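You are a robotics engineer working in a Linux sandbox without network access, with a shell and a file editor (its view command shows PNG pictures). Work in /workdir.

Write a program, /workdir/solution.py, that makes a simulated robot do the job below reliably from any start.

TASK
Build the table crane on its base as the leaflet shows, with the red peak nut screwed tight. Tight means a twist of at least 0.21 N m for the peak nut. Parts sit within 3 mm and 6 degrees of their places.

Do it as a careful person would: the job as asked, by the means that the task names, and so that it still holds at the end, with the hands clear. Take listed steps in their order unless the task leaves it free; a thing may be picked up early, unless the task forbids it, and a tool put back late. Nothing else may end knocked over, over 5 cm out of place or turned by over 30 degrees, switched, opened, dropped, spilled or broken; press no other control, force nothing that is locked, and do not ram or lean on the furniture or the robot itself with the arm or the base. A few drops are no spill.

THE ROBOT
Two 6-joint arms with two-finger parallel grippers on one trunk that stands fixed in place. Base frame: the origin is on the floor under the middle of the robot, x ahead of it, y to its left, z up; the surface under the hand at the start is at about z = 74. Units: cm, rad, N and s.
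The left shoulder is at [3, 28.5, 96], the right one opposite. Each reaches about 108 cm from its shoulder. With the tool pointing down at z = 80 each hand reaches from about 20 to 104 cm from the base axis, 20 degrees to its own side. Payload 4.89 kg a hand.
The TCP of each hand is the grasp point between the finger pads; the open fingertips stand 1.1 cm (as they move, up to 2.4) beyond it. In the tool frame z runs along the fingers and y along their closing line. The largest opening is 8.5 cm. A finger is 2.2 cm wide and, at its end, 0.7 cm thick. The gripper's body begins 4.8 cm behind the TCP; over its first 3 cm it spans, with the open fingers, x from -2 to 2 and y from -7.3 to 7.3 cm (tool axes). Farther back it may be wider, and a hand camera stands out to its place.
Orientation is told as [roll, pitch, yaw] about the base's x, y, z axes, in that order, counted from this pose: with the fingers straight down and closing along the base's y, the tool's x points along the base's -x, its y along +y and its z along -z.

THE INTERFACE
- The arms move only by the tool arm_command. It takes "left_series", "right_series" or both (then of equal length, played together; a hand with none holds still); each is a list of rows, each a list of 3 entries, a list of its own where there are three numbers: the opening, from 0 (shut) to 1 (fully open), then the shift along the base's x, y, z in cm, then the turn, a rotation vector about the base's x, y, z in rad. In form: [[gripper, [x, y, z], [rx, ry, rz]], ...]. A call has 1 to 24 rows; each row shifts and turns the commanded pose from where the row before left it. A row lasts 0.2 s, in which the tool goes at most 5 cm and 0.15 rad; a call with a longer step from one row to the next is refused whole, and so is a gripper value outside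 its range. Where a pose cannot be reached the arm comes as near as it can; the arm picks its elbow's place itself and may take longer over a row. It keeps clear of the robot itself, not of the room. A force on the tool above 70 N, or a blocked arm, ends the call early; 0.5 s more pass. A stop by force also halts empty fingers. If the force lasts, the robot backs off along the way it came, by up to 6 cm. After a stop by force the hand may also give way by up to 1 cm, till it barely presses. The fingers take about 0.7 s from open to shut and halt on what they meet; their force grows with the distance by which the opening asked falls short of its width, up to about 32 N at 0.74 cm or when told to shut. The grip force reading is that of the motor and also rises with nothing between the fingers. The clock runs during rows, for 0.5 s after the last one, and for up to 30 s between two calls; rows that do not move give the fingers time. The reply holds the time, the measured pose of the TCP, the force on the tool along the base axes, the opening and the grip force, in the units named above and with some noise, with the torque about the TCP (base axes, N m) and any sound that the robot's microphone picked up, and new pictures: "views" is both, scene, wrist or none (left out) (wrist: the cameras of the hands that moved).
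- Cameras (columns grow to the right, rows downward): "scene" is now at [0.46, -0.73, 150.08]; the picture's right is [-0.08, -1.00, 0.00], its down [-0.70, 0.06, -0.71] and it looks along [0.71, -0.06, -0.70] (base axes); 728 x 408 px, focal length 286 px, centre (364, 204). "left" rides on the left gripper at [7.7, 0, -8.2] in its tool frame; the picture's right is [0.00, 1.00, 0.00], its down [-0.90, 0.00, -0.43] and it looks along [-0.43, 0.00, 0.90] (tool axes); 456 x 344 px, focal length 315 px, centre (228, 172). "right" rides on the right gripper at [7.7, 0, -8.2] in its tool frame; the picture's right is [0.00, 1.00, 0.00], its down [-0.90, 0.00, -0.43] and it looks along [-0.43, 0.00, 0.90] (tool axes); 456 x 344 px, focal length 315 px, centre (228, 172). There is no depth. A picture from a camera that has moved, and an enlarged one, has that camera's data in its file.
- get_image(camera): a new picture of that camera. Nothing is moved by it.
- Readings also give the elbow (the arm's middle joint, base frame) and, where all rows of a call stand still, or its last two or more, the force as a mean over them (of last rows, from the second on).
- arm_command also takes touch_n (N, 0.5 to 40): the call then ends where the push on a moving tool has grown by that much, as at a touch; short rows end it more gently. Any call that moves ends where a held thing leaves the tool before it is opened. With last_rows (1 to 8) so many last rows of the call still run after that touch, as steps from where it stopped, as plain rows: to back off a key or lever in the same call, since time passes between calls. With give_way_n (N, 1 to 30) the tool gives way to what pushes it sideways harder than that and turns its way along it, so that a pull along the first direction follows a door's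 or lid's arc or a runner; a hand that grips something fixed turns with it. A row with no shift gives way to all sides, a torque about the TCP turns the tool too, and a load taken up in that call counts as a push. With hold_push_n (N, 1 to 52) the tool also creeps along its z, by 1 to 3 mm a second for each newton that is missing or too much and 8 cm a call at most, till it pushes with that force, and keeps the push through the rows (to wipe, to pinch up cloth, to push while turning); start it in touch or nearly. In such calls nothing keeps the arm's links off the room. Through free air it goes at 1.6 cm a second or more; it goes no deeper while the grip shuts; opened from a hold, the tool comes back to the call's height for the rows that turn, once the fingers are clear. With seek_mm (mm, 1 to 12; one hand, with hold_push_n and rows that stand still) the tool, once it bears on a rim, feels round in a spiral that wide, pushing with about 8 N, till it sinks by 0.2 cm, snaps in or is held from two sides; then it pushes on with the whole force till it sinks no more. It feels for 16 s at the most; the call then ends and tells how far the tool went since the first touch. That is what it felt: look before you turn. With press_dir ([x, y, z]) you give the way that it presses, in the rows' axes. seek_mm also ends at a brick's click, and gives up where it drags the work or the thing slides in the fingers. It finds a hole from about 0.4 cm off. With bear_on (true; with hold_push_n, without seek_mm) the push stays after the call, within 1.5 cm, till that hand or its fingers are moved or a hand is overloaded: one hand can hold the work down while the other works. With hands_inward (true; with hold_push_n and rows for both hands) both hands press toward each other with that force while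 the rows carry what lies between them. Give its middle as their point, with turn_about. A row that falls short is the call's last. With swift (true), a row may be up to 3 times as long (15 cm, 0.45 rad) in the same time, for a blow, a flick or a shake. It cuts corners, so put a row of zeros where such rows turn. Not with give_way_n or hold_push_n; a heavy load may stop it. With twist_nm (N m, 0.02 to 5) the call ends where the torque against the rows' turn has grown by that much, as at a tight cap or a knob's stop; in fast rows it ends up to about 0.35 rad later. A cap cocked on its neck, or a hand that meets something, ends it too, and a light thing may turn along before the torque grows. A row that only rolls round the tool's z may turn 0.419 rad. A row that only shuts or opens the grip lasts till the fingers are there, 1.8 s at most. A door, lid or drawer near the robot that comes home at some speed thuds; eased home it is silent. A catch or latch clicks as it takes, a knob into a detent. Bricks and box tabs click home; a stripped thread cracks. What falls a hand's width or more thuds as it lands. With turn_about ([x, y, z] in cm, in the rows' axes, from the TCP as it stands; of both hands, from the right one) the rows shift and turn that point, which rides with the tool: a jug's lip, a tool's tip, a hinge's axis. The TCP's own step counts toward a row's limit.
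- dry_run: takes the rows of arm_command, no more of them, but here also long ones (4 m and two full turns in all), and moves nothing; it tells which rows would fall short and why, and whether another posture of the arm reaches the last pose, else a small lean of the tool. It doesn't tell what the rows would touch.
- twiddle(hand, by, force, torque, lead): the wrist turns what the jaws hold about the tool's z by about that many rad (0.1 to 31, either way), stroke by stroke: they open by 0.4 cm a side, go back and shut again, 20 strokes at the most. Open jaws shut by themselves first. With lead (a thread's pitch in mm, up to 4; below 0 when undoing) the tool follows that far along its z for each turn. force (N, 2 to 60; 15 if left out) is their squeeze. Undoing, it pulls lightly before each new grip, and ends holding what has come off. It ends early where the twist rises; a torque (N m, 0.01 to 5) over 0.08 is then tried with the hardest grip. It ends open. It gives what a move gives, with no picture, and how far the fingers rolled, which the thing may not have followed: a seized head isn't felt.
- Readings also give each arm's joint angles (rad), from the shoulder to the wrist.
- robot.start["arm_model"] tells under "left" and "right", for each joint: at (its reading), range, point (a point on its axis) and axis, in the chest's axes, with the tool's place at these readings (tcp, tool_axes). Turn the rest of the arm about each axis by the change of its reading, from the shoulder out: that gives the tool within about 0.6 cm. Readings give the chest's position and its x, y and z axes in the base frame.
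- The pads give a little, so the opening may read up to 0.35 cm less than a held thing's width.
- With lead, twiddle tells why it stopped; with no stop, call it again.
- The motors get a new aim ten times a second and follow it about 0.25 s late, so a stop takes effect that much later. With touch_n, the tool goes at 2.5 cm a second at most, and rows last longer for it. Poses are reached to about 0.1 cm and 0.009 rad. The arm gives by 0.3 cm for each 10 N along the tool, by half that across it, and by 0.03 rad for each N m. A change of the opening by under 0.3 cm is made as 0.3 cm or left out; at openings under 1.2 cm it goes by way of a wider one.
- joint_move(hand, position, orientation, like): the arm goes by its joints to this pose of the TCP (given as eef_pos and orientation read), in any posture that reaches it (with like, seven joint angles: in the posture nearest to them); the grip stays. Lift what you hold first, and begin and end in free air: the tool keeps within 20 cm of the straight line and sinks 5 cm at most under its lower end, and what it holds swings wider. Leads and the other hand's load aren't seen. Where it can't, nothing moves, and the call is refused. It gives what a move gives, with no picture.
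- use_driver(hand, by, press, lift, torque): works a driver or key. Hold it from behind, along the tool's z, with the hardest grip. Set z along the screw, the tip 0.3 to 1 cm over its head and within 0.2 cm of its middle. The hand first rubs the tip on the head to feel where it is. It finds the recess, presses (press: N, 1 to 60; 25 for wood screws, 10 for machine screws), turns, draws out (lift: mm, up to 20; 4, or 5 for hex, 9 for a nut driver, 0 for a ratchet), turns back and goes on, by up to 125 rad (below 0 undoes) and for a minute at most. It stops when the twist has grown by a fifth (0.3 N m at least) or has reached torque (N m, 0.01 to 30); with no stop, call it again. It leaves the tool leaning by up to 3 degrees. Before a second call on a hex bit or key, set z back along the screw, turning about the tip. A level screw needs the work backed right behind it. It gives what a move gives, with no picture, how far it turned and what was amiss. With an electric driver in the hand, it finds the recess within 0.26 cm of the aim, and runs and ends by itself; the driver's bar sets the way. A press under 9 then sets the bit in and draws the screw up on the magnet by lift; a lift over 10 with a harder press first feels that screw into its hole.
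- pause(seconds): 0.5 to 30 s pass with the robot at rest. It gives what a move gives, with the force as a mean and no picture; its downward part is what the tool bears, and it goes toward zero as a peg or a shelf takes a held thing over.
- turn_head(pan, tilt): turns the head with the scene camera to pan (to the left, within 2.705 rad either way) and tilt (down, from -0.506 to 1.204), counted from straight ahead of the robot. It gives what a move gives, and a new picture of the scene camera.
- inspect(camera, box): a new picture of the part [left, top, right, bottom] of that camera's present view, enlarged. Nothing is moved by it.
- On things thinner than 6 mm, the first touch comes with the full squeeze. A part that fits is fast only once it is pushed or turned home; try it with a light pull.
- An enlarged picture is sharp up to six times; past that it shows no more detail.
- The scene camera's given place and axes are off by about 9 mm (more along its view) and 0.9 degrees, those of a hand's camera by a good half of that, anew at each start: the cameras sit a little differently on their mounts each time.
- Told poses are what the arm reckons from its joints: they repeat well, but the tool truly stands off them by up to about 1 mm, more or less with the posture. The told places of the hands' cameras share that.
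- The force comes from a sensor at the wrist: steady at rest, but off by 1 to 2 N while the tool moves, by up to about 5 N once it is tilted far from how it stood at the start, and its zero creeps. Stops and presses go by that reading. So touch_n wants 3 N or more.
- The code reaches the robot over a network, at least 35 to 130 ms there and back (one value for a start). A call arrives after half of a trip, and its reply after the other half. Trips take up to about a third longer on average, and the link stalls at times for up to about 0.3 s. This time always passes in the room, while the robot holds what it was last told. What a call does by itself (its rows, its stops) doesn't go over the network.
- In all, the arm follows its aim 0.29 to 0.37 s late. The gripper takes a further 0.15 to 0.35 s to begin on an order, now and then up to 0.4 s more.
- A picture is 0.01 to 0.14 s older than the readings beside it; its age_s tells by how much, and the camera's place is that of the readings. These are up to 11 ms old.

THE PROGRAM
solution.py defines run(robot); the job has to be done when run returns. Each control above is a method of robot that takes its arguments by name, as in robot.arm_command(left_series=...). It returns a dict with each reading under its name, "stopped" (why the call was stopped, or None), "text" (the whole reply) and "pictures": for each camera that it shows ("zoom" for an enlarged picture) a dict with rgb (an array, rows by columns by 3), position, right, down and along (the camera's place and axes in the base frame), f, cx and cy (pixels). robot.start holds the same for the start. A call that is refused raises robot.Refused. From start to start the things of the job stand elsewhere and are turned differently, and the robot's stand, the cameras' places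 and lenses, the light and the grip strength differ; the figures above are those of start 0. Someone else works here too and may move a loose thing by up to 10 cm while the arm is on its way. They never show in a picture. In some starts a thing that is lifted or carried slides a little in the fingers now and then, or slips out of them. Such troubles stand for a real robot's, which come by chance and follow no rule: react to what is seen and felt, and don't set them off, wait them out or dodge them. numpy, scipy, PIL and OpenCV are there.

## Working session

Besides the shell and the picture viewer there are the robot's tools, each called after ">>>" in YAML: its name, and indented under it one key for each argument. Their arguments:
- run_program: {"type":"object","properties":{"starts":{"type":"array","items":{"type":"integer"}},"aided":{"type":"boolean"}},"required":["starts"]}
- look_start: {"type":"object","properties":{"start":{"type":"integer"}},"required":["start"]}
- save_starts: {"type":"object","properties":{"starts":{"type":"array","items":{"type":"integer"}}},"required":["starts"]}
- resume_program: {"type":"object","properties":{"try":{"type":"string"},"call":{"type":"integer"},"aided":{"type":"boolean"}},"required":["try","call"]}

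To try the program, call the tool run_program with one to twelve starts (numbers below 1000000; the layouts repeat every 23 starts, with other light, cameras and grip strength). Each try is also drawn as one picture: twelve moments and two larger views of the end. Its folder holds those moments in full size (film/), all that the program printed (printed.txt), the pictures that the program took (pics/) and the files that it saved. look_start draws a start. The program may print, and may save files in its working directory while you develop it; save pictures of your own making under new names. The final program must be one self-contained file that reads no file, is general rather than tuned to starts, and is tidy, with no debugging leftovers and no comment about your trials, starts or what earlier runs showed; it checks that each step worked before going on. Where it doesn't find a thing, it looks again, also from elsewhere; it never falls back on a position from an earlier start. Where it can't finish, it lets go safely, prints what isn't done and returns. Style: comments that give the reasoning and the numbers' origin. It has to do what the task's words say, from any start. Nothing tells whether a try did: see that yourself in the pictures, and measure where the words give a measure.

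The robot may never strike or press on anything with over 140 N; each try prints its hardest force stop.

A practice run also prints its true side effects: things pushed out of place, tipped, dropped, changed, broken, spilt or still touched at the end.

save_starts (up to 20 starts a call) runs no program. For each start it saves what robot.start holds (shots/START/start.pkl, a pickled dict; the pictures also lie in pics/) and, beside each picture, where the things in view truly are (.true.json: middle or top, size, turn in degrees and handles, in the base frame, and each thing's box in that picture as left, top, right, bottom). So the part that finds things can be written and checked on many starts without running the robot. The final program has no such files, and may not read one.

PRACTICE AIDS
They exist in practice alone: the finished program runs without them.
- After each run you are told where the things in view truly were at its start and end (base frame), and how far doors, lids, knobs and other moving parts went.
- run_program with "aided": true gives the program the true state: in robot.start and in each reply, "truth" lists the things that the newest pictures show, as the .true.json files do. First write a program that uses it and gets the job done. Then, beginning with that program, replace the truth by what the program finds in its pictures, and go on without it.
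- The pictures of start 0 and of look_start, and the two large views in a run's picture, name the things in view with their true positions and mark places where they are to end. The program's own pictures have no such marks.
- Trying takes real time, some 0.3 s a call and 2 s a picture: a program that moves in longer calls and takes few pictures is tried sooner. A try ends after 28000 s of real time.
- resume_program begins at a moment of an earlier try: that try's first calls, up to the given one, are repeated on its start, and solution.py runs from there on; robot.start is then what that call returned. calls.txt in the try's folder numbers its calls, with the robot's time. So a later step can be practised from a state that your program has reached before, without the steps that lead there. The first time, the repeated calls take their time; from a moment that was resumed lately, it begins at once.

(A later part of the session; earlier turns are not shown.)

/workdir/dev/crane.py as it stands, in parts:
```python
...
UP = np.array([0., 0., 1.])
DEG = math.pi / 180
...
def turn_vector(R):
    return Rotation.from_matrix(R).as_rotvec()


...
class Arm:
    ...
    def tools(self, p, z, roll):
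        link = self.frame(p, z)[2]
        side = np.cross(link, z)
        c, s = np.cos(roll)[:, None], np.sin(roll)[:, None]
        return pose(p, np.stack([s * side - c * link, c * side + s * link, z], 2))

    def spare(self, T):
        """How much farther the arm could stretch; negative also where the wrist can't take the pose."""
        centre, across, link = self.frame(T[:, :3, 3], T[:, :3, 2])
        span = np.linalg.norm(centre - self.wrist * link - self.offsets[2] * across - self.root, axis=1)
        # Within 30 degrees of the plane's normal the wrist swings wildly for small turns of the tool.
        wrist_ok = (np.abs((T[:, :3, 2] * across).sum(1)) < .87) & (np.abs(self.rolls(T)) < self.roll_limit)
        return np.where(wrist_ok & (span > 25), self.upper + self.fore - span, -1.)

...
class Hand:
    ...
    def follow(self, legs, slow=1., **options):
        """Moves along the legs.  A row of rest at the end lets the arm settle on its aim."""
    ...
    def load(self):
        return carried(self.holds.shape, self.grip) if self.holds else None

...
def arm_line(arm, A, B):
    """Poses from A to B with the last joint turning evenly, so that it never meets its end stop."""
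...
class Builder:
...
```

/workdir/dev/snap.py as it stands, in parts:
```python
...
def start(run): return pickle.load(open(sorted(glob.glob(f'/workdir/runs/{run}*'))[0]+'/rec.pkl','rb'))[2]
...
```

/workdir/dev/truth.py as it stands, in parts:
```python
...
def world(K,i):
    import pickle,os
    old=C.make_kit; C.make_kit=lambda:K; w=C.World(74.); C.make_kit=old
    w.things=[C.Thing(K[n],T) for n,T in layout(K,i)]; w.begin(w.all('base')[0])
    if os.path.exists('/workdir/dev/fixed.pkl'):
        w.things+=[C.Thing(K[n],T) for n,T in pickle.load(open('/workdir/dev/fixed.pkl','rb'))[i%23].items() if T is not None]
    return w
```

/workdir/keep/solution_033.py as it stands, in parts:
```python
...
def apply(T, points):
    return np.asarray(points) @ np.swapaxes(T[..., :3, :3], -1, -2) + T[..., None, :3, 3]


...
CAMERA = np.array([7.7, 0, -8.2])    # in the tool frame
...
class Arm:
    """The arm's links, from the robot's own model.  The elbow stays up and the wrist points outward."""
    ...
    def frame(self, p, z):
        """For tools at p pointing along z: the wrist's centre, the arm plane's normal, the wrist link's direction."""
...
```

>>> run_program:
  starts: [72,66,67,68,71,78,79]

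```text
start 72: the program ran to its end; ended at 1013 s after 367 calls; force stops 0; side effects: none; picture: runs/033_start72/film.png
truly, at the start (base frame, cm): crane base middle [82.6, -3.9, 75.9], turned -83.0 degrees; ballast slab middle [64.8, 30.0, 74.8], turned -73.0 degrees; ballast slab middle [65.1, 21.8, 74.8], turned -86.0 degrees; ballast slab middle [80.0, 27.5, 74.8], turned 68.0 degrees; ballast slab middle [74.1, 12.3, 74.8], turned 173.0 degrees; mast section middle [84.1, -40.3, 77.3], turned -36.0 degrees; mast section middle [93.5, -19.0, 77.3], turned 95.0 degrees; mast section middle [74.4, -39.5, 77.3], turned -142.0 degrees; slewing deck middle [71.1, -24.3, 76.7], turned 141.0 degrees; crane jib middle [98.3, 10.4, 75.1], turned 91.0 degrees; crane cab middle [85.9, -19.2, 75.5], turned 130.0 degrees; counterweight middle [94.9, 32.9, 75.5], turned 131.0 degrees; counterweight middle [83.0, 12.6, 75.5], turned -44.0 degrees; crane winch middle [89.4, 28.1, 75.5], turned 40.0 degrees; hook block middle [68.0, 2.3, 74.9], turned -2.0 degrees; peak nut middle [66.7, -36.7, 75.3], turned 25.0 degrees
truly, at the end (base frame, cm): crane base middle [81.5, -4.1, 75.9], turned -83.0 degrees; ballast slab middle [80.8, 1.7, 75.8], turned -83.0 degrees; ballast slab middle [82.2, -9.8, 75.8], turned -83.0 degrees; ballast slab middle [80.8, 1.7, 77.4], turned 97.0 degrees; ballast slab middle [82.2, -9.8, 77.4], turned 97.0 degrees; mast section middle [81.5, -4.0, 78.9], turned 6.0 degrees; mast section middle [81.4, -4.0, 89.7], turned 96.0 degrees; mast section middle [81.4, -4.0, 84.3], turned -85.0 degrees; slewing deck middle [80.1, -4.2, 94.5], turned -83.0 degrees; crane jib middle [81.9, -7.6, 95.2], turned -83.0 degrees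; crane cab middle [77.5, -4.5, 95.6], turned 97.0 degrees; counterweight middle [80.4, 4.9, 96.0], turned 97.0 degrees; counterweight middle [80.2, 6.7, 96.0], turned -83.0 degrees; crane winch middle [80.8, 1.7, 96.0], turned -83.0 degrees; hook block middle [83.5, -21.4, 93.4], turned -163.0 degrees; peak nut middle [81.4, -4.0, 98.5], turned 16.0 degrees
The crane is built and its nut is tight.

start 66: the program ran to its end; ended at 1141 s after 438 calls; force stops 0; side effects: none; picture: runs/033_start66/film.png
truly, at the start (base frame, cm): crane base middle [83.5, -5.0, 75.9], turned -90.0 degrees; ballast slab middle [76.3, 19.8, 74.8], turned 80.0 degrees; ballast slab middle [99.9, 20.3, 74.8], turned -144.0 degrees; ballast slab middle [71.7, -20.0, 74.8], turned 131.0 degrees; ballast slab middle [88.1, 21.5, 74.8], turned 41.0 degrees; mast section middle [76.3, 7.9, 77.3], turned 116.0 degrees; mast section middle [87.5, -27.7, 77.3], turned -56.0 degrees; mast section middle [65.6, -38.2, 77.3], turned 9.0 degrees; slewing deck middle [74.2, -41.3, 76.7], turned -142.0 degrees; crane jib middle [97.9, -12.1, 75.1], turned -79.0 degrees; crane cab middle [82.4, -18.9, 75.5], turned 155.0 degrees; counterweight middle [68.7, 5.0, 75.5], turned -122.0 degrees; counterweight middle [65.8, 26.8, 75.5], turned -109.0 degrees; crane winch middle [85.6, 12.2, 75.5], turned 101.0 degrees; hook block middle [84.5, -48.1, 74.9], turned 167.0 degrees; peak nut middle [96.5, -35.4, 75.3], turned 101.0 degrees
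truly, at the end (base frame, cm): crane base middle [82.3, -5.1, 75.9], turned -90.0 degrees; ballast slab middle [82.4, 0.7, 75.8], turned 90.0 degrees; ballast slab middle [82.4, 0.7, 77.4], turned -90.0 degrees; ballast slab middle [82.3, -10.9, 75.8], turned 90.0 degrees; ballast slab middle [82.3, -10.9, 77.4], turned 90.0 degrees; mast section middle [82.4, -5.1, 78.9], turned 89.0 degrees; mast section middle [82.4, -5.1, 89.7], turned -91.0 degrees; mast section middle [82.4, -5.1, 84.3], turned -1.0 degrees; slewing deck middle [81.1, -5.0, 94.5], turned -91.0 degrees; crane jib middle [82.3, -8.6, 95.2], turned -91.0 degrees; crane cab middle [78.5, -5.0, 95.6], turned 89.0 degrees; counterweight middle [82.5, 5.8, 96.0], turned -91.0 degrees; counterweight middle [82.5, 4.0, 96.0], turned 89.0 degrees; crane winch middle [82.5, 0.7, 96.0], turned 89.0 degrees; hook block middle [82.1, -22.5, 93.4], turned 176.0 degrees; peak nut middle [82.4, -5.0, 98.5], turned 173.0 degrees
Step 1: the slab is no longer where it was.
Step 3: the slab has left the fingers.
Step 10: the nut has left the fingers.
The crane is built and its nut is tight.

start 67: the program ran to its end; ended at 942 s after 361 calls; force stops 0; side effects: none; picture: runs/033_start67/film.png
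truly, at the start (base frame, cm): crane base middle [77.6, -5.0, 75.9], turned -103.0 degrees; ballast slab middle [63.9, 7.5, 74.8], turned 172.0 degrees; ballast slab middle [65.6, 29.0, 74.8], turned -10.0 degrees; ballast slab middle [82.0, 47.7, 74.8], turned -157.0 degrees; ballast slab middle [79.1, 20.0, 74.8], turned -173.0 degrees; mast section middle [96.5, -21.3, 77.3], turned 81.0 degrees; mast section middle [70.2, -19.4, 77.3], turned 4.0 degrees; mast section middle [71.8, -42.1, 77.3], turned -164.0 degrees; slewing deck middle [92.4, -37.4, 76.7], turned -46.0 degrees; crane jib middle [92.9, 5.1, 75.1], turned -76.0 degrees; crane cab middle [74.4, -30.1, 75.5], turned 93.0 degrees; counterweight middle [91.7, 35.4, 75.5], turned -154.0 degrees; counterweight middle [74.4, 8.8, 75.5], turned -104.0 degrees; crane winch middle [87.1, 35.8, 75.5], turned -23.0 degrees; hook block middle [62.9, -21.7, 74.9], turned -49.0 degrees; peak nut middle [77.4, -18.6, 75.3], turned -90.0 degrees
truly, at the end (base frame, cm): crane base middle [77.6, -5.0, 75.9], turned -103.0 degrees; ballast slab middle [76.4, -10.7, 75.8], turned 77.0 degrees; ballast slab middle [76.3, -10.7, 77.4], turned -103.0 degrees; ballast slab middle [79.0, 0.6, 77.4], turned -103.0 degrees; ballast slab middle [79.0, 0.6, 75.8], turned -103.0 degrees; mast section middle [77.6, -5.0, 89.7], turned 77.0 degrees; mast section middle [77.6, -5.0, 78.9], turned -13.0 degrees; mast section middle [77.6, -5.0, 84.3], turned 167.0 degrees; slewing deck middle [76.2, -4.7, 94.5], turned -103.0 degrees; crane jib middle [76.7, -8.5, 95.2], turned -103.0 degrees; crane cab middle [73.7, -4.2, 95.6], turned 77.0 degrees; counterweight middle [79.9, 5.5, 96.0], turned 77.0 degrees; counterweight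 middle [79.6, 3.8, 96.0], turned 77.0 degrees; crane winch middle [78.8, 0.5, 96.0], turned -103.0 degrees; hook block middle [73.7, -22.0, 93.4], turned -26.0 degrees; peak nut middle [77.5, -5.0, 98.5], turned 165.0 degrees
The crane is built and its nut is tight.

start 68: the program ran to its end; ended at 1216 s after 484 calls; force stops 0; side effects: none; picture: runs/033_start68/film.png
truly, at the start (base frame, cm): crane base middle [72.7, -30.3, 75.9], turned -171.0 degrees; ballast slab middle [74.2, -14.4, 74.8], turned -167.0 degrees; ballast slab middle [76.2, 16.5, 74.8], turned 85.0 degrees; ballast slab middle [64.1, 12.7, 74.8], turned -107.0 degrees; ballast slab middle [73.7, 0.2, 74.8], turned -126.0 degrees; mast section middle [73.4, -48.0, 77.3], turned -27.0 degrees; mast section middle [63.0, -12.8, 77.3], turned 112.0 degrees; mast section middle [89.5, -24.0, 77.3], turned -16.0 degrees; slewing deck middle [91.3, -46.3, 76.7], turned -76.0 degrees; crane jib middle [93.1, -2.6, 75.1], turned -110.0 degrees; crane cab middle [64.8, -42.5, 75.5], turned -50.0 degrees; counterweight middle [78.6, 7.4, 75.5], turned 165.0 degrees; counterweight middle [68.1, 20.2, 75.5], turned 131.0 degrees; crane winch middle [92.9, 19.2, 75.5], turned 20.0 degrees; hook block middle [81.7, -17.7, 74.9], turned -7.0 degrees; peak nut middle [60.2, -34.3, 75.3], turned -176.0 degrees
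truly, at the end (base frame, cm): crane base middle [72.7, -30.3, 75.9], turned -171.0 degrees; ballast slab middle [67.0, -31.3, 77.4], turned -170.0 degrees; ballast slab middle [78.4, -29.4, 77.4], turned 9.0 degrees; ballast slab middle [67.0, -31.3, 75.8], turned -170.0 degrees; ballast slab middle [78.5, -29.4, 75.8], turned -171.0 degrees; mast section middle [72.7, -30.3, 84.3], turned 9.0 degrees; mast section middle [72.7, -30.3, 78.9], turned 99.0 degrees; mast section middle [72.7, -30.3, 89.7], turned 10.0 degrees; slewing deck middle [72.4, -29.0, 94.5], turned -170.0 degrees; crane jib middle [69.1, -30.9, 95.2], turned -171.0 degrees; crane cab middle [72.0, -26.4, 95.6], turned -169.0 degrees; counterweight middle [81.5, -28.9, 96.0], turned -171.0 degrees; crane winch middle [78.3, -29.3, 96.0], turned 9.0 degrees; hook block middle [55.4, -33.2, 93.4], turned 112.0 degrees; peak nut middle [72.7, -30.3, 98.5], turned 130.0 degrees
Step 4: the hand did not get round the slab: stopped in row 5 (right hand): the force on the tool changed by as much as was asked; the commanded pose now lies on the row's line, as far along as the tool got.
Step 7: the mast has left the fingers.
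Step 13: the left hand was held up on its way: None.
Step 13: the left hand was held up on its way: None.
Step 13: the left hand was held up on its way: None.
Step 13: the left hand was held up on its way: None.
The crane is built and its nut is tight.

start 71: the program ran to its end; ended at 932 s after 355 calls; force stops 0; side effects: none; picture: runs/033_start71/film.png
truly, at the start (base frame, cm): crane base middle [81.1, -1.2, 75.9], turned -82.0 degrees; ballast slab middle [83.3, 14.9, 74.8], turned 164.0 degrees; ballast slab middle [80.9, 28.6, 74.8], turned 4.0 degrees; ballast slab middle [63.8, -13.0, 74.8], turned -26.0 degrees; ballast slab middle [67.1, -2.7, 74.8], turned 66.0 degrees; mast section middle [78.4, -36.7, 77.3], turned 9.0 degrees; mast section middle [67.6, -26.8, 77.3], turned 164.0 degrees; mast section middle [76.6, -29.2, 77.3], turned 31.0 degrees; slewing deck middle [82.0, -16.5, 76.7], turned 9.0 degrees; crane jib middle [92.8, -7.4, 75.1], turned -92.0 degrees; crane cab middle [87.1, -25.3, 75.5], turned -66.0 degrees; counterweight middle [93.7, 16.8, 75.5], turned -78.0 degrees; counterweight middle [100.0, 16.2, 75.5], turned -132.0 degrees; crane winch middle [74.4, 15.4, 75.5], turned 63.0 degrees; hook block middle [91.6, -41.2, 74.9], turned 170.0 degrees; peak nut middle [65.9, -36.0, 75.3], turned -36.0 degrees
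truly, at the end (base frame, cm): crane base middle [81.1, -1.2, 75.9], turned -82.0 degrees; ballast slab middle [81.9, -7.0, 77.4], turned 98.0 degrees; ballast slab middle [80.3, 4.5, 77.4], turned 98.0 degrees; ballast slab middle [80.2, 4.5, 75.8], turned -82.0 degrees; ballast slab middle [81.9, -7.0, 75.8], turned 98.0 degrees; mast section middle [81.1, -1.1, 89.7], turned 8.0 degrees; mast section middle [81.1, -1.2, 78.9], turned -172.0 degrees; mast section middle [81.1, -1.2, 84.3], turned 8.0 degrees; slewing deck middle [79.8, -1.3, 94.5], turned -82.0 degrees; crane jib middle [81.7, -4.7, 95.2], turned -82.0 degrees; crane cab middle [77.2, -1.7, 95.6], turned -81.0 degrees; counterweight middle [79.8, 7.8, 96.0], turned -81.0 degrees; counterweight middle [79.6, 9.6, 96.0], turned -82.0 degrees; crane winch middle [80.3, 4.6, 96.0], turned 98.0 degrees; hook block middle [83.7, -18.4, 93.4], turned -176.0 degrees; peak nut middle [81.1, -1.1, 98.5], turned -116.0 degrees
The crane is built and its nut is tight.

start 78: the program ran to its end; ended at 1146 s after 415 calls; force stops 0; side effects: none; picture: runs/033_start78/film.png
truly, at the start (base frame, cm): crane base middle [71.0, 4.7, 75.9], turned 107.0 degrees; ballast slab middle [91.7, 25.8, 74.8], turned 78.0 degrees; ballast slab middle [70.2, 39.6, 74.8], turned 170.0 degrees; ballast slab middle [65.9, 21.4, 74.8], turned -14.0 degrees; ballast slab middle [86.0, -0.8, 74.8], turned 169.0 degrees; mast section middle [64.3, -34.7, 77.3], turned 100.0 degrees; mast section middle [65.2, -21.3, 77.3], turned 12.0 degrees; mast section middle [78.6, -45.3, 77.3], turned 10.0 degrees; slewing deck middle [95.8, -29.5, 76.7], turned -107.0 degrees; crane jib middle [96.3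, 0.8, 75.1], turned -86.0 degrees; crane cab middle [71.7, -25.6, 75.5], turned 93.0 degrees; counterweight middle [63.0, 46.6, 75.5], turned -94.0 degrees; counterweight middle [72.2, 20.3, 75.5], turned -11.0 degrees; crane winch middle [67.1, 29.8, 75.5], turned 40.0 degrees; hook block middle [73.7, -15.5, 74.9], turned -154.0 degrees; peak nut middle [98.8, -19.5, 75.3], turned -137.0 degrees
truly, at the end (base frame, cm): crane base middle [71.0, 4.7, 75.9], turned 107.0 degrees; ballast slab middle [69.3, 10.2, 75.8], turned 107.0 degrees; ballast slab middle [69.3, 10.3, 77.4], turned 107.0 degrees; ballast slab middle [72.8, -0.8, 75.8], turned -73.0 degrees; ballast slab middle [72.8, -0.8, 77.4], turned 107.0 degrees; mast section middle [71.1, 4.7, 84.3], turned 107.0 degrees; mast section middle [71.0, 4.7, 78.9], turned 17.0 degrees; mast section middle [71.1, 4.7, 89.7], turned 17.0 degrees; slewing deck middle [72.4, 5.1, 94.5], turned 108.0 degrees; crane jib middle [70.0, 8.1, 95.2], turned 107.0 degrees; crane cab middle [74.8, 5.9, 95.6], turned -72.0 degrees; counterweight middle [74.2, -5.6, 96.0], turned 107.0 degrees; counterweight middle [73.7, -3.9, 96.0], turned 106.0 degrees; crane winch middle [72.8, -0.8, 96.0], turned -73.0 degrees; hook block middle [65.9, 21.3, 93.4], turned -173.0 degrees; peak nut middle [71.1, 4.7, 98.5], turned 42.0 degrees
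Step 9: the jib has left the fingers.
The crane is built and its nut is tight.

start 79: the program ran to its end; ended at 1247 s after 467 calls; force stops 0; side effects: none; picture: runs/033_start79/film.png
truly, at the start (base frame, cm): crane base middle [89.0, 5.7, 75.9], turned -175.0 degrees; ballast slab middle [68.8, 2.0, 74.8], turned -20.0 degrees; ballast slab middle [79.6, 45.7, 74.8], turned -168.0 degrees; ballast slab middle [98.3, 21.5, 74.8], turned -91.0 degrees; ballast slab middle [80.0, 26.1, 74.8], turned -175.0 degrees; mast section middle [81.0, -39.5, 77.3], turned 15.0 degrees; mast section middle [77.0, -17.0, 77.3], turned 172.0 degrees; mast section middle [70.9, -9.4, 77.3], turned 136.0 degrees; slewing deck middle [73.5, -28.9, 76.7], turned 156.0 degrees; crane jib middle [101.5, -20.8, 75.1], turned 92.0 degrees; crane cab middle [86.5, -32.2, 75.5], turned -143.0 degrees; counterweight middle [71.3, 35.9, 75.5], turned -174.0 degrees; counterweight middle [72.6, 10.0, 75.5], turned -102.0 degrees; hook block middle [87.3, -10.0, 74.9], turned -167.0 degrees; peak nut middle [92.9, -11.6, 75.3], turned -1.0 degrees
truly, at the end (base frame, cm): crane base middle [83.3, 10.1, 75.9], turned -175.0 degrees; ballast slab middle [77.6, 9.6, 75.8], turned 5.0 degrees; ballast slab middle [77.6, 9.6, 77.4], turned 5.0 degrees; ballast slab middle [89.1, 10.6, 77.4], turned -174.0 degrees; ballast slab middle [89.2, 10.6, 75.8], turned -175.0 degrees; mast section middle [83.4, 10.2, 89.7], turned 5.0 degrees; mast section middle [83.4, 10.1, 84.3], turned -175.0 degrees; mast section middle [83.4, 10.1, 78.9], turned -175.0 degrees; slewing deck middle [83.3, 11.5, 94.5], turned -174.0 degrees; crane jib middle [79.9, 9.8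, 95.2], turned -175.0 degrees; crane cab middle [83.0, 14.1, 95.6], turned -174.0 degrees; counterweight middle [94.2, 11.2, 96.0], turned -175.0 degrees; counterweight middle [92.4, 11.0, 96.0], turned -174.0 degrees; crane winch middle [89.1, 10.7, 96.0], turned 6.0 degrees; hook block middle [66.0, 8.6, 93.4], turned -95.0 degrees; peak nut middle [83.4, 10.2, 98.5], turned -115.0 degrees
Step 9: the jib is not as wide between the fingers as it should be.
Step 9: as the jib sits in the fingers, the hand has no room at its place.
Step 14: the counterweight has left the fingers.
The crane is built and its nut is tight.
```

View /workdir/runs/033_start68/film.png

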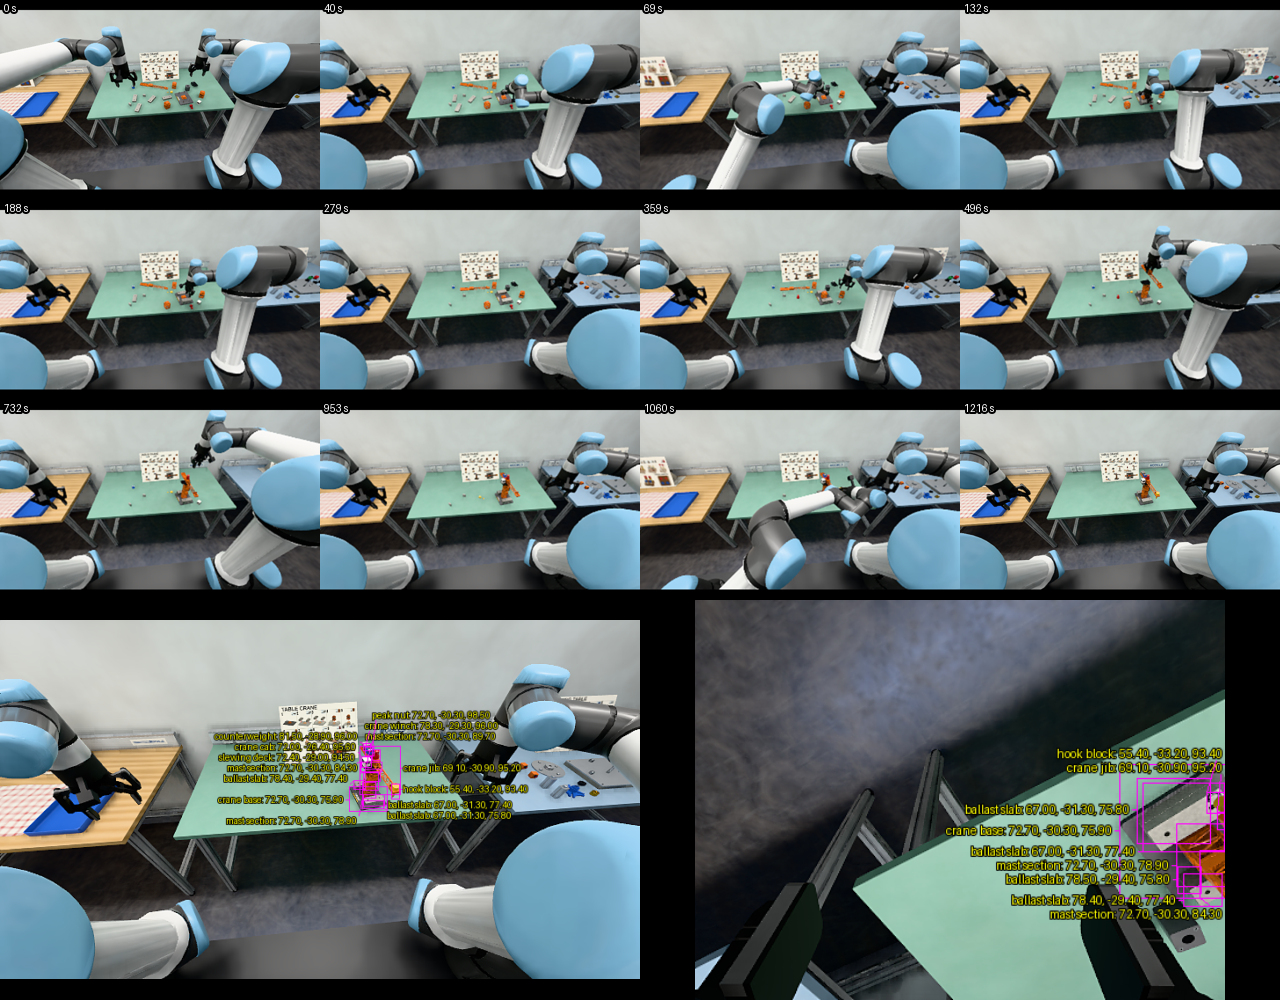

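```bash
cd /workdir; cat /tmp/mock_7_5.txt; ls runs/033_start68 runs/033_start68/film; ls runs/033_start68/pics | wc -l;  ls runs/033_start68/pics | tail -8; cat runs/033_start68/printed.txt; sed -n 335,420p runs/033_start68/calls.txt | tr '\n' ';'
```

```text
58 102s Step 2: the slab has left the fingers.
101 178s Step 4: the slab has left the fingers.
130 234s Step 5: the mast has left the fingers.
141 252s Step 5: the mast has left the fingers.
166 291s Step 6: the mast has left the fingers.
245 436s Step 9: the jib has left the fingers.
361 823s Step 11: the winch has left the fingers.
372 842s Step 11: the winch has left the fingers.
491 1045s Step 14: the counterweight is not to be seen in its place.
527 1102s Step 14: the counterweight is not to be seen in its place.
590 1216s Step 14: the counterweight is not to be seen in its place.
630 1289s Step 14: the counterweight is not to be seen in its place.
651 1335s Step 14: the counterweight has left the fingers.
686 1394s Step 14: the counterweight is not to be seen in its place.
723 1455s Step 14: the counterweight is not to be seen in its place.
741 1488s Step 14: the counterweight has left the fingers.
774 1537s Step 14: the counterweight is not to be seen in its place.
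792 1571s Step 14: the counterweight has left the fingers.
828 1634s Step 14: the counterweight is not to be seen in its place.
867 1705s Step 14: the counterweight is not to be seen in its place.
882 1732s Step 14: the counterweight is no longer where it was.
912 1785s Step 14: the counterweight is not to be seen in its place.
949 1847s Step 14: the counterweight is not to be seen in its place.
986 1908s Step 14: the counterweight is not to be seen in its place.
1023 1969s Step 14: the counterweight is not to be seen in its place.
1060 2030s Step 14: the counterweight is not to be seen in its place.
1072 2052s Gave up: step 14 went wrong too often. Not built in: counterweight, counterweight. The nut is tight.
calls 1073 t 2057.7500000001905 cpu 686 real 812 MB 587
MOCK 7 5 built 13 rolled 37.5
runs/033_start68:
calls.txt
film
film.png
pics
printed.txt
solution.py

runs/033_start68/film:
00_0s.png
01_40s.png
02_69s.png
03_132s.png
04_188s.png
05_279s.png
06_359s.png
07_496s.png
08_732s.png
09_953s.png
10_1060s.png
11_1216s.png
296
522_right.json
522_right.png
526_right.json
526_right.png
534_right.json
534_right.png
536_right.json
536_right.png
Step 4: the hand did not get round the slab: stopped in row 5 (right hand): the force on the tool changed by as much as was asked; the commanded pose now lies on the row's line, as far along as the tool got.
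Step 7: the mast has left the fingers.
Step 13: the left hand was held up on its way: None.
Step 13: the left hand was held up on its way: None.
Step 13: the left hand was held up on its way: None.
Step 13: the left hand was held up on its way: None.
The crane is built and its nut is tight.
335 906.6 s get_image;336 909.0 s arm_command;337 912.1 s arm_command;338 912.2 s get_image;339 915.6 s arm_command;340 916.8 s arm_command;341 920.3 s arm_command;342 923.4 s arm_command;343 923.5 s get_image;344 925.9 s arm_command;345 927.0 s arm_command;346 930.1 s arm_command;347 935.4 s arm_command;348 935.6 s get_image;349 938.4 s arm_command;350 938.5 s get_image;351 941.7 s arm_command;352 945.2 s arm_command;353 946.4 s arm_command;354 948.3 s arm_command;355 948.4 s get_image;356 952.8 s arm_command;357 954.9 s arm_command;358 955.0 s get_image;359 959.0 s arm_command;360 959.0 s get_image;361 961.8 s arm_command;362 961.9 s get_image;363 965.9 s arm_command;364 965.9 s get_image;365 970.9 s arm_command;366 971.8 s arm_command;367 977.1 s arm_command;368 977.2 s get_image;369 980.5 s arm_command;370 981.8 s arm_command;371 986.2 s arm_command;372 990.0 s arm_command;373 991.0 s arm_command;374 994.3 s arm_command;375 997.0 s arm_command;376 997.1 s get_image;377 1001.8 s arm_command;378 1003.0 s arm_command;379 1005.0 s arm_command;380 1005.0 s get_image;381 1010.5 s arm_command;382 1012.5 s arm_command;383 1012.6 s get_image;384 1016.6 s arm_command;385 1016.6 s get_image;386 1019.2 s arm_command;387 1019.3 s get_image;388 1023.3 s arm_command;389 1023.3 s get_image;390 1028.2 s arm_command;391 1029.1 s arm_command;392 1034.2 s arm_command;393 1034.3 s get_image;394 1037.6 s arm_command;395 1039.1 s arm_command;396 1042.6 s arm_command;397 1045.6 s arm_command;398 1045.7 s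 get_image;399 1048.5 s arm_command;400 1048.6 s get_image;401 1051.1 s arm_command;402 1055.5 s arm_command;403 1055.6 s get_image;404 1059.5 s arm_command;405 1061.0 s arm_command;406 1062.7 s arm_command;407 1062.8 s get_image;408 1065.6 s arm_command;409 1065.7 s get_image;410 1068.3 s arm_command;411 1072.5 s arm_command;412 1072.6 s get_image;413 1079.4 s arm_command;414 1079.5 s get_image;415 1082.2 s arm_command;416 1084.4 s arm_command;417 1084.5 s get_image;418 1086.2 s arm_command;419 1088.8 s arm_command;420 1088.9 s get_image;
```

```bash
cd /workdir; cat dev/sheet.py; ls runs/033_start68/pics | grep png | tr '\n' ' '; python - <<'EOF'
import sys; sys.path.insert(0,'dev')
from vt import *
w=truth.world(K,7); print(w.crane[0].pose, [s.at for s in w.steps[-2:]])
EOF
grep -n "built base\|Step 14" runs/mock_7_5/notes.txt | head -3; sed -n '/Step 14/,+3p' runs/mock_7_5/notes.txt | head -5; grep -n "MOCK moved" runs/mock_7_5/notes.txt
```

```text
import sys
from PIL import Image, ImageDraw
import numpy as np
def sheet(files,out,cols=4,gamma=1.0,scale=1.0):
    ims=[Image.open(f).convert('RGB') if isinstance(f,str) else Image.fromarray(f) for f in files]
    if scale!=1: ims=[i.resize((int(i.width*scale),int(i.height*scale)),Image.LANCZOS) for i in ims]
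    w=max(i.width for i in ims);h=max(i.height for i in ims)
    W=Image.new('RGB',(w*min(cols,len(ims)),h*((len(ims)+cols-1)//cols)))
    for k,i in enumerate(ims):
        if gamma!=1: i=Image.fromarray((255*(np.asarray(i)/255.)**gamma).astype('uint8'))
        if isinstance(files[k],str): ImageDraw.Draw(i).text((3,3),files[k].split('/')[-1],fill=(255,255,0))
        W.paste(i,((k%cols)*w,(k//cols)*h))
    W.save(out)
if __name__=='__main__':
    sheet(sys.argv[4:],sys.argv[1],int(sys.argv[2]),float(sys.argv[3]))
000_left.png 000_right.png 000_scene.png 004_left.png 006_left.png 008_left.png 011_left.png 015_right.png 017_right.png 019_right.png 022_right.png 024_right.png 027_right.png 030_right.png 033_right.png 037_left.png 040_left.png 043_left.png 046_left.png 052_right.png 058_right.png 061_right.png 068_right.png 071_right.png 076_right.png 078_right.png 085_right.png 088_right.png 092_right.png 095_right.png 101_right.png 103_right.png 109_right.png 111_right.png 115_right.png 120_right.png 122_right.png 128_right.png 131_right.png 136_right.png 140_right.png 146_left.png 152_left.png 156_left.png 161_right.png 166_right.png 169_right.png 171_right.png 176_right.png 180_right.png 184_right.png 186_right.png 192_right.png 195_right.png 201_right.png 204_right.png 206_right.png 208_right.png 211_right.png 216_right.png 218_right.png 223_right.png 227_right.png 231_right.png 233_right.png 239_right.png 244_right.png 249_right.png 251_right.png 257_right.png 261_right.png 265_right.png 267_right.png 274_right.png 278_right.png 282_right.png 286_right.png 289_right.png 293_right.png 295_right.png 299_right.png 307_right.png 309_right.png 313_left.png 318_left.png 322_left.png 327_right.png 331_right.png 333_right.png 336_right.png 339_right.png 342_right.png 345_right.png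 349_right.png 355_right.png 357_right.png 361_right.png 363_right.png 366_right.png 369_right.png 373_left.png 378_left.png 383_left.png 386_left.png 391_left.png 396_left.png 398_left.png 403_left.png 407_right.png 409_right.png 411_right.png 413_right.png 417_left.png 425_left.png 430_left.png 433_right.png 435_right.png 437_right.png 439_right.png 443_left.png 448_left.png 450_left.png 453_left.png 458_left.png 460_left.png 463_left.png 465_left.png 468_left.png 471_left.png 477_right.png 482_right.png 484_right.png 487_right.png 489_right.png 492_right.png 495_right.png 499_right.png 504_right.png 506_right.png 509_right.png 511_right.png 515_right.png 518_right.png 520_right.png 522_right.png 526_right.png 534_right.png 536_right.png [[ 0.   1.   0.  78.5]
 [-1.   0.   0.  -7.5]
 [ 0.   0.   1.  74. ]
 [ 0.   0.   0.   1. ]] [array([-8.95,  0.  ,  0.4 ]), array([-10.75,   0.  ,   0.4 ])]
47: 43    75   38 built base 0.89 0.69 [0.00 -0.00 0.01] [0.02 -0.03 -0.05]
50: 45    77   40 built base 0.91 1.20 [-0.00 0.00 -0.00] [-0.01 -0.02 0.06]
57: 51    88   41 built base 0.91 0.81 [0.00 0.01 0.00] [0.09 -0.01 -0.06]
491  1045  417 !! Step 14: the counterweight is not to be seen in its place.
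491  1045  417 way 1 3.00 8.53
493  1050  417 way 1 3.00 8.53
495  1053  418 built base 0.87 0.61 [-0.00 0.00 0.00] [-0.01 0.00 0.24]
527  1102  434 !! Step 14: the counterweight is not to be seen in its place.
323:257   455  115 MOCK moved jib [86.55 -9.45 75.80]
877:728  1463  585 MOCK moved counterweight [80.34 8.77 75.50]
1090:881  1728  701 MOCK moved counterweight [72.56 2.35 75.50]
```

```bash
cd /workdir; P=runs/033_start68/pics; python dev/sheet.py pics/o.png 4 0.8 $P/{391,396,398,403}_left.png $P/{417,425,430}_left.png $P/{443,448,450,453,458}_left.png $P/{522,526,534,536}_right.png; python - <<'EOF'
import json,glob
for n in (369,373,378,383,386,391,396,398,403,407,409,411,413,417,425,430,433,435,437,439,443,448,450,453,458,460,463,465,468,471):
    f=glob.glob('/workdir/runs/033_start68/pics/%d_*.json'%n)[0]; d=json.load(open(f)); print(f[-14:],[round(x,1) for x in d['position']],[round(x,2) for x in d['along']])
EOF
```

```text
369_right.json [71.1, -11.3, 108.6] [0.04, -0.82, -0.57]
/373_left.json [82.8, -8.8, 86.1] [-0.12, -0.82, -0.57]
/378_left.json [71.6, -17.4, 82.6] [0.41, 0.71, -0.57]
/383_left.json [71.5, -17.4, 86.2] [0.41, 0.71, -0.57]
/386_left.json [77.9, -6.5, 93.9] [-0.12, -0.22, -0.97]
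/391_left.json [43.3, -35.7, 108.9] [0.9, 0.16, -0.42]
/396_left.json [75.8, -6.5, 90.5] [-0.12, -0.22, -0.97]
/398_left.json [75.8, -6.5, 94.5] [-0.12, -0.22, -0.97]
/403_left.json [76.8, -4.8, 93.8] [-0.19, -0.32, -0.93]
407_right.json [45.1, -26.5, 115.7] [0.45, -0.37, -0.81]
409_right.json [43.8, -39.5, 115.5] [0.52, 0.31, -0.79]
411_right.json [41.7, -32.8, 108.7] [0.43, -0.04, -0.9]
413_right.json [58.2, -21.7, 108.6] [-0.15, -0.41, -0.9]
/417_left.json [81.8, 3.7, 84.0] [-0.46, -0.78, -0.41]
/425_left.json [81.8, 3.7, 80.6] [-0.45, -0.79, -0.41]
/430_left.json [81.8, 3.7, 84.0] [-0.46, -0.79, -0.41]
433_right.json [45.0, -26.6, 115.7] [0.45, -0.36, -0.81]
435_right.json [43.8, -39.4, 115.5] [0.53, 0.3, -0.79]
437_right.json [41.6, -32.5, 108.7] [0.43, -0.04, -0.9]
439_right.json [58.0, -21.7, 108.7] [-0.14, -0.41, -0.9]
/443_left.json [80.8, 2.2, 88.3] [-0.35, -0.62, -0.7]
/448_left.json [50.5, -34.4, 118.0] [0.55, 0.1, -0.83]
/450_left.json [50.6, -34.4, 113.9] [0.55, 0.1, -0.83]
/453_left.json [50.5, -34.3, 111.5] [0.55, 0.1, -0.83]
/458_left.json [50.6, -34.4, 117.9] [0.55, 0.1, -0.83]
/460_left.json [50.4, -34.3, 113.8] [0.55, 0.1, -0.83]
/463_left.json [50.4, -34.3, 111.5] [0.55, 0.1, -0.83]
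/465_left.json [50.3, -34.3, 108.2] [0.56, 0.1, -0.82]
/468_left.json [50.3, -34.3, 114.2] [0.56, 0.1, -0.82]
/471_left.json [51.9, -20.3, 110.1] [0.1, -0.68, -0.73]
```

View /workdir/pics/o.png

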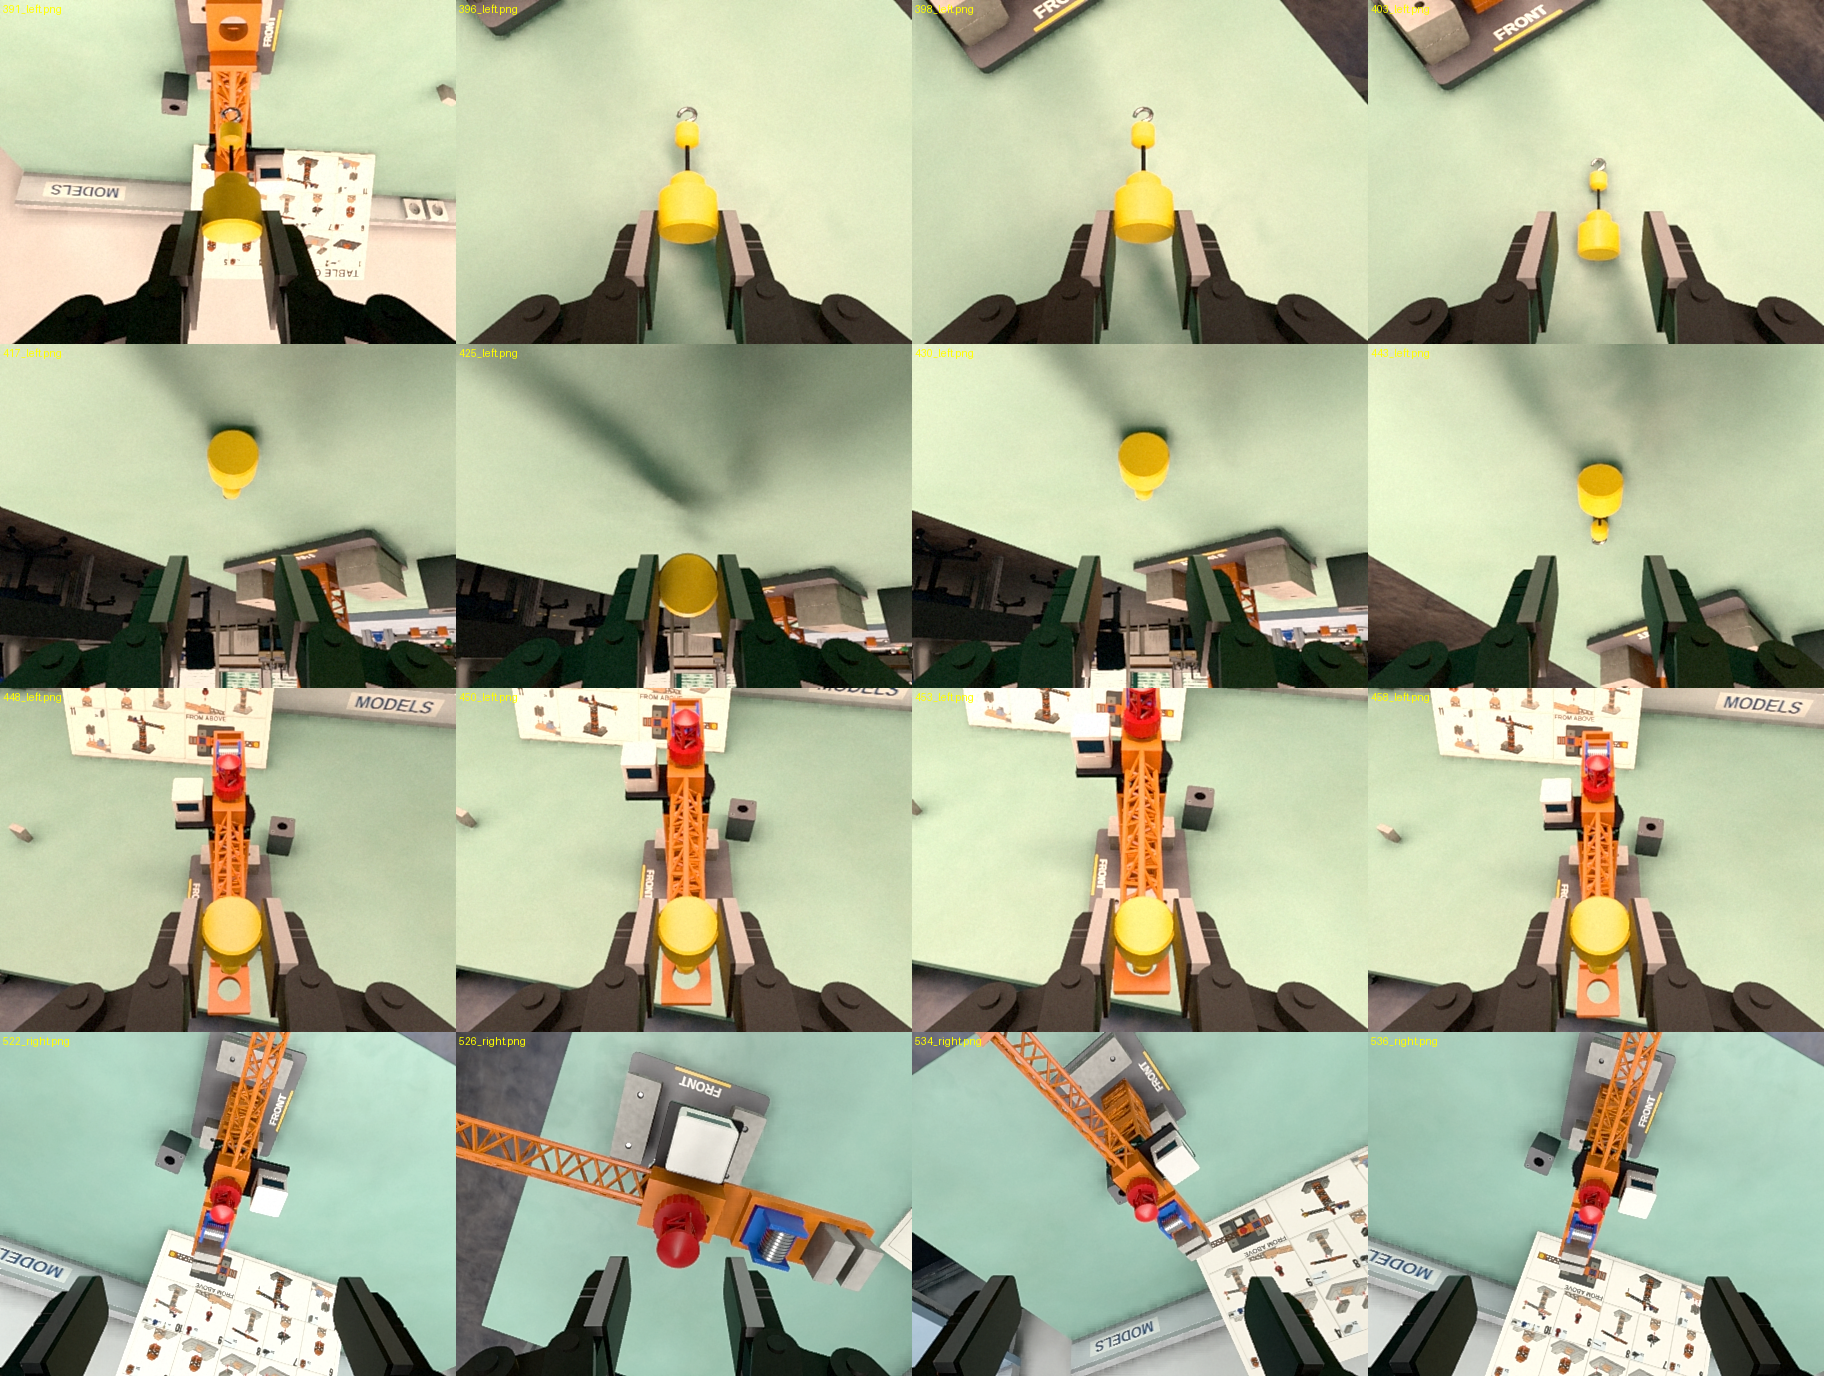

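```bash
cd /workdir; cat > solution.py <<'EOF'
import sys,pickle; sys.path.insert(0,'/workdir/dev')
from crane import *
def run(robot):
    b=Builder(robot); L,R=b.hands
    for h in (L,R): h.follow([arm_line(h.arm,h.tool,h.rest)])
    mid=L.arm.tools(np.array([[62,0,112.]]),-UP[None],np.zeros(1))[0]
    L.follow([arm_line(L.arm,L.tool,mid)])
    rng=np.random.default_rng(0); out=[]
    while len(out)<220:
        p=rng.uniform([48,-55,78],[75,-10,112]); t=rng.uniform(0,62)*DEG; a=rng.uniform(-2.2,1.2)
        z=np.array([math.sin(t)*math.cos(a),math.sin(t)*math.sin(a),-math.cos(t)])
        T=L.arm.tools(p[None],z[None],rng.uniform(-2.9,2.9,1))[0]
        leg=arm_line(L.arm,mid,T)
        if L.arm.spare(leg).min()<.5: continue
        P=leg[np.linspace(0,len(leg)-1,7).astype(int)]
        rows=[[1.,[float(x) for x in (B-A)[:3,3]],[float(x) for x in turn_vector(B[:3,:3]@A[:3,:3].T)]] for A,B in zip(P,P[1:])]
        try: r=robot.dry_run(left_series=rows)['text']
        except robot.Refused as e: r='REFUSED %s'%e
        out.append((T,r))
    pickle.dump((out,R.tool,robot.start['arm_model'],robot.start['chest position']),open('dry.pkl','wb'))
    print(out[0][1][:400])
EOF
```

```text
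(no output)
```

>>> run_program:
  starts: [68]
  aided: true

```text
start 68: the program ran to its end; ended at 31 s after 223 calls; force stops 0; side effects: none; picture: runs/034_start68/film.png
truly, at the start (base frame, cm): crane base middle [72.7, -30.3, 75.9], turned -171.0 degrees; ballast slab middle [74.2, -14.4, 74.8], turned -167.0 degrees; ballast slab middle [76.2, 16.5, 74.8], turned 85.0 degrees; ballast slab middle [64.1, 12.7, 74.8], turned -107.0 degrees; ballast slab middle [73.7, 0.2, 74.8], turned -126.0 degrees; mast section middle [73.4, -48.0, 77.3], turned -27.0 degrees; mast section middle [63.0, -12.8, 77.3], turned 112.0 degrees; mast section middle [89.5, -24.0, 77.3], turned -16.0 degrees; slewing deck middle [91.3, -46.3, 76.7], turned -76.0 degrees; crane jib middle [93.1, -2.6, 75.1], turned -110.0 degrees; crane cab middle [64.8, -42.5, 75.5], turned -50.0 degrees; counterweight middle [78.6, 7.4, 75.5], turned 165.0 degrees; counterweight middle [68.1, 20.2, 75.5], turned 131.0 degrees; crane winch middle [92.9, 19.2, 75.5], turned 20.0 degrees; hook block middle [81.7, -17.7, 74.9], turned -7.0 degrees; peak nut middle [60.2, -34.3, 75.3], turned -176.0 degrees
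truly, at the end (base frame, cm): crane base middle [72.7, -30.3, 75.9], turned -171.0 degrees; ballast slab middle [74.2, -14.4, 74.8], turned -167.0 degrees; ballast slab middle [76.2, 16.5, 74.8], turned 85.0 degrees; ballast slab middle [64.1, 12.7, 74.8], turned -107.0 degrees; ballast slab middle [73.7, 0.2, 74.8], turned -126.0 degrees; mast section middle [73.4, -48.0, 77.3], turned -27.0 degrees; mast section middle [63.0, -12.8, 77.3], turned 112.0 degrees; mast section middle [89.5, -24.0, 77.3], turned -16.0 degrees; slewing deck middle [91.3, -46.3, 76.7], turned -76.0 degrees; crane jib middle [93.1, -2.6, 75.1], turned -110.0 degrees; crane cab middle [64.8, -42.5, 75.5], turned -50.0 degrees; counterweight middle [78.6, 7.4, 75.5], turned 165.0 degrees; counterweight middle [68.1, 20.2, 75.5], turned 131.0 degrees; crane winch middle [92.9, 19.2, 75.5], turned 20.0 degrees; hook block middle [81.7, -17.7, 74.9], turned -7.0 degrees; peak nut middle [60.2, -34.3, 75.3], turned -176.0 degrees
every row is in reach
```

```bash
cd /workdir; cp keep/solution_033.py solution.py; python - <<'EOF'
import sys; sys.path.insert(0,'dev')
from vt import *
import collections,re
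out,R,model,chest=pickle.load(open('runs/034_start68/dry.pkl','rb'))
arm=Arm({'arm_model':model,'chest position':chest},'left')
print(collections.Counter(re.sub(r'[-\d.]+','#',r)[:200] for T,r in out).most_common(8))
rows=[]
for T,r in out:
    c=arm.frame(T[None,:3,3],T[None,:3,2])[0][0]; cam=apply(T,[CAMERA])[0]
    P=np.array([c,T[:3,3]])
    d=np.linalg.norm(np.maximum(P[:,:2]-[42,-48],0),axis=1)
    rows.append((d.min(),d,c,T[:3,3],cam,'ok' if r.startswith('every') else r[:110]))
rows.sort(key=lambda r:r[0])
for i,r in enumerate(rows):
    if r[-1]!='ok' or r[0]<17: print('%.1f'%r[0],r[1].round(0),r[2].round(0),r[3].round(0),r[4].round(0),r[5])
EOF
```

```text
[('every row is in reach', 220)]
8.6 [14.  9.] [ 45. -34. 101.] [ 51. -55.  89.] [ 56. -46.  94.] ok
8.8 [ 9. 25.] [ 38. -39. 102.] [ 50. -24.  87.] [ 43. -23.  96.] ok
8.9 [ 9. 12.] [ 33. -39. 101.] [ 51. -40.  84.] [ 42. -33.  87.] ok
9.4 [19.  9.] [ 38. -29. 120.] [ 51. -44. 105.] [ 53. -36. 112.] ok
9.7 [14. 10.] [ 37. -34. 125.] [ 51. -45. 109.] [ 51. -43. 120.] ok
9.9 [10. 13.] [ 35. -38. 113.] [ 48. -37.  93.] [ 40. -44.  97.] ok
10.0 [29. 10.] [ 62. -27.  95.] [ 51. -43.  81.] [ 48. -36.  90.] ok
10.1 [10. 18.] [ 39. -38.  92.] [ 59. -43.  81.] [ 48. -44.  79.] ok
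10.2 [10. 15.] [ 42. -38. 121.] [ 51. -36.  99.] [ 42. -41. 104.] ok
10.3 [10. 28.] [ 36. -38. 112.] [ 48. -21.  99.] [ 39. -21. 105.] ok
10.3 [18. 10.] [ 52. -33. 113.] [ 52. -46.  93.] [ 58. -38.  98.] ok
10.9 [16. 11.] [ 41. -32. 105.] [ 51. -41.  85.] [ 40. -38.  88.] ok
11.3 [24. 11.] [ 44. -24.  99.] [ 48. -39.  81.] [ 51. -28.  84.] ok
12.0 [24. 12.] [ 42. -24. 116.] [ 52. -41. 102.] [ 42. -39. 107.] ok
13.1 [23. 13.] [ 55. -30. 106.] [ 50. -38.  84.] [ 59. -32.  89.] ok
13.6 [24. 14.] [ 43. -24. 114.] [ 51. -38.  95.] [ 42. -37. 102.] ok
13.7 [14. 20.] [ 45. -35. 107.] [ 51. -30.  84.] [ 45. -25.  92.] ok
14.1 [14. 22.] [ 45. -34. 124.] [ 50. -28. 101.] [ 45. -36. 106.] ok
14.4 [20. 14.] [ 45. -28. 103.] [ 53. -39.  84.] [ 51. -42.  94.] ok
14.4 [20. 14.] [ 50. -30. 115.] [ 56. -47. 100.] [ 50. -38.  99.] ok
14.9 [25. 15.] [ 48. -24. 112.] [ 51. -36.  91.] [ 42. -33.  98.] ok
14.9 [15. 31.] [ 45. -33. 107.] [ 51. -18.  90.] [ 53. -19. 101.] ok
15.0 [31. 15.] [ 58. -21.  97.] [ 53. -38.  80.] [ 47. -30.  86.] ok
15.0 [26. 15.] [ 38. -22. 107.] [ 49. -35.  90.] [ 42. -27.  90.] ok
15.0 [20. 15.] [ 53. -32. 110.] [ 56. -43.  88.] [ 57. -46.  99.] ok
15.1 [22. 15.] [ 54. -30. 109.] [ 57. -48.  93.] [ 56. -47. 104.] ok
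15.6 [16. 34.] [ 47. -33. 109.] [ 64. -22.  96.] [ 62. -33. 100.] ok
16.0 [16. 36.] [ 49. -34.  95.] [ 60. -17.  81.] [ 50. -23.  81.] ok
16.0 [16. 19.] [ 53. -36. 103.] [ 56. -36.  79.] [ 56. -28.  87.] ok
16.6 [17. 25.] [ 41. -31. 129.] [ 48. -24. 107.] [ 53. -25. 118.] ok
16.8 [23. 17.] [ 55. -28. 112.] [ 59. -48.  99.] [ 64. -43. 107.] ok
16.8 [17. 26.] [ 39. -31.  95.] [ 59. -29.  82.] [ 56. -26.  92.] ok
```

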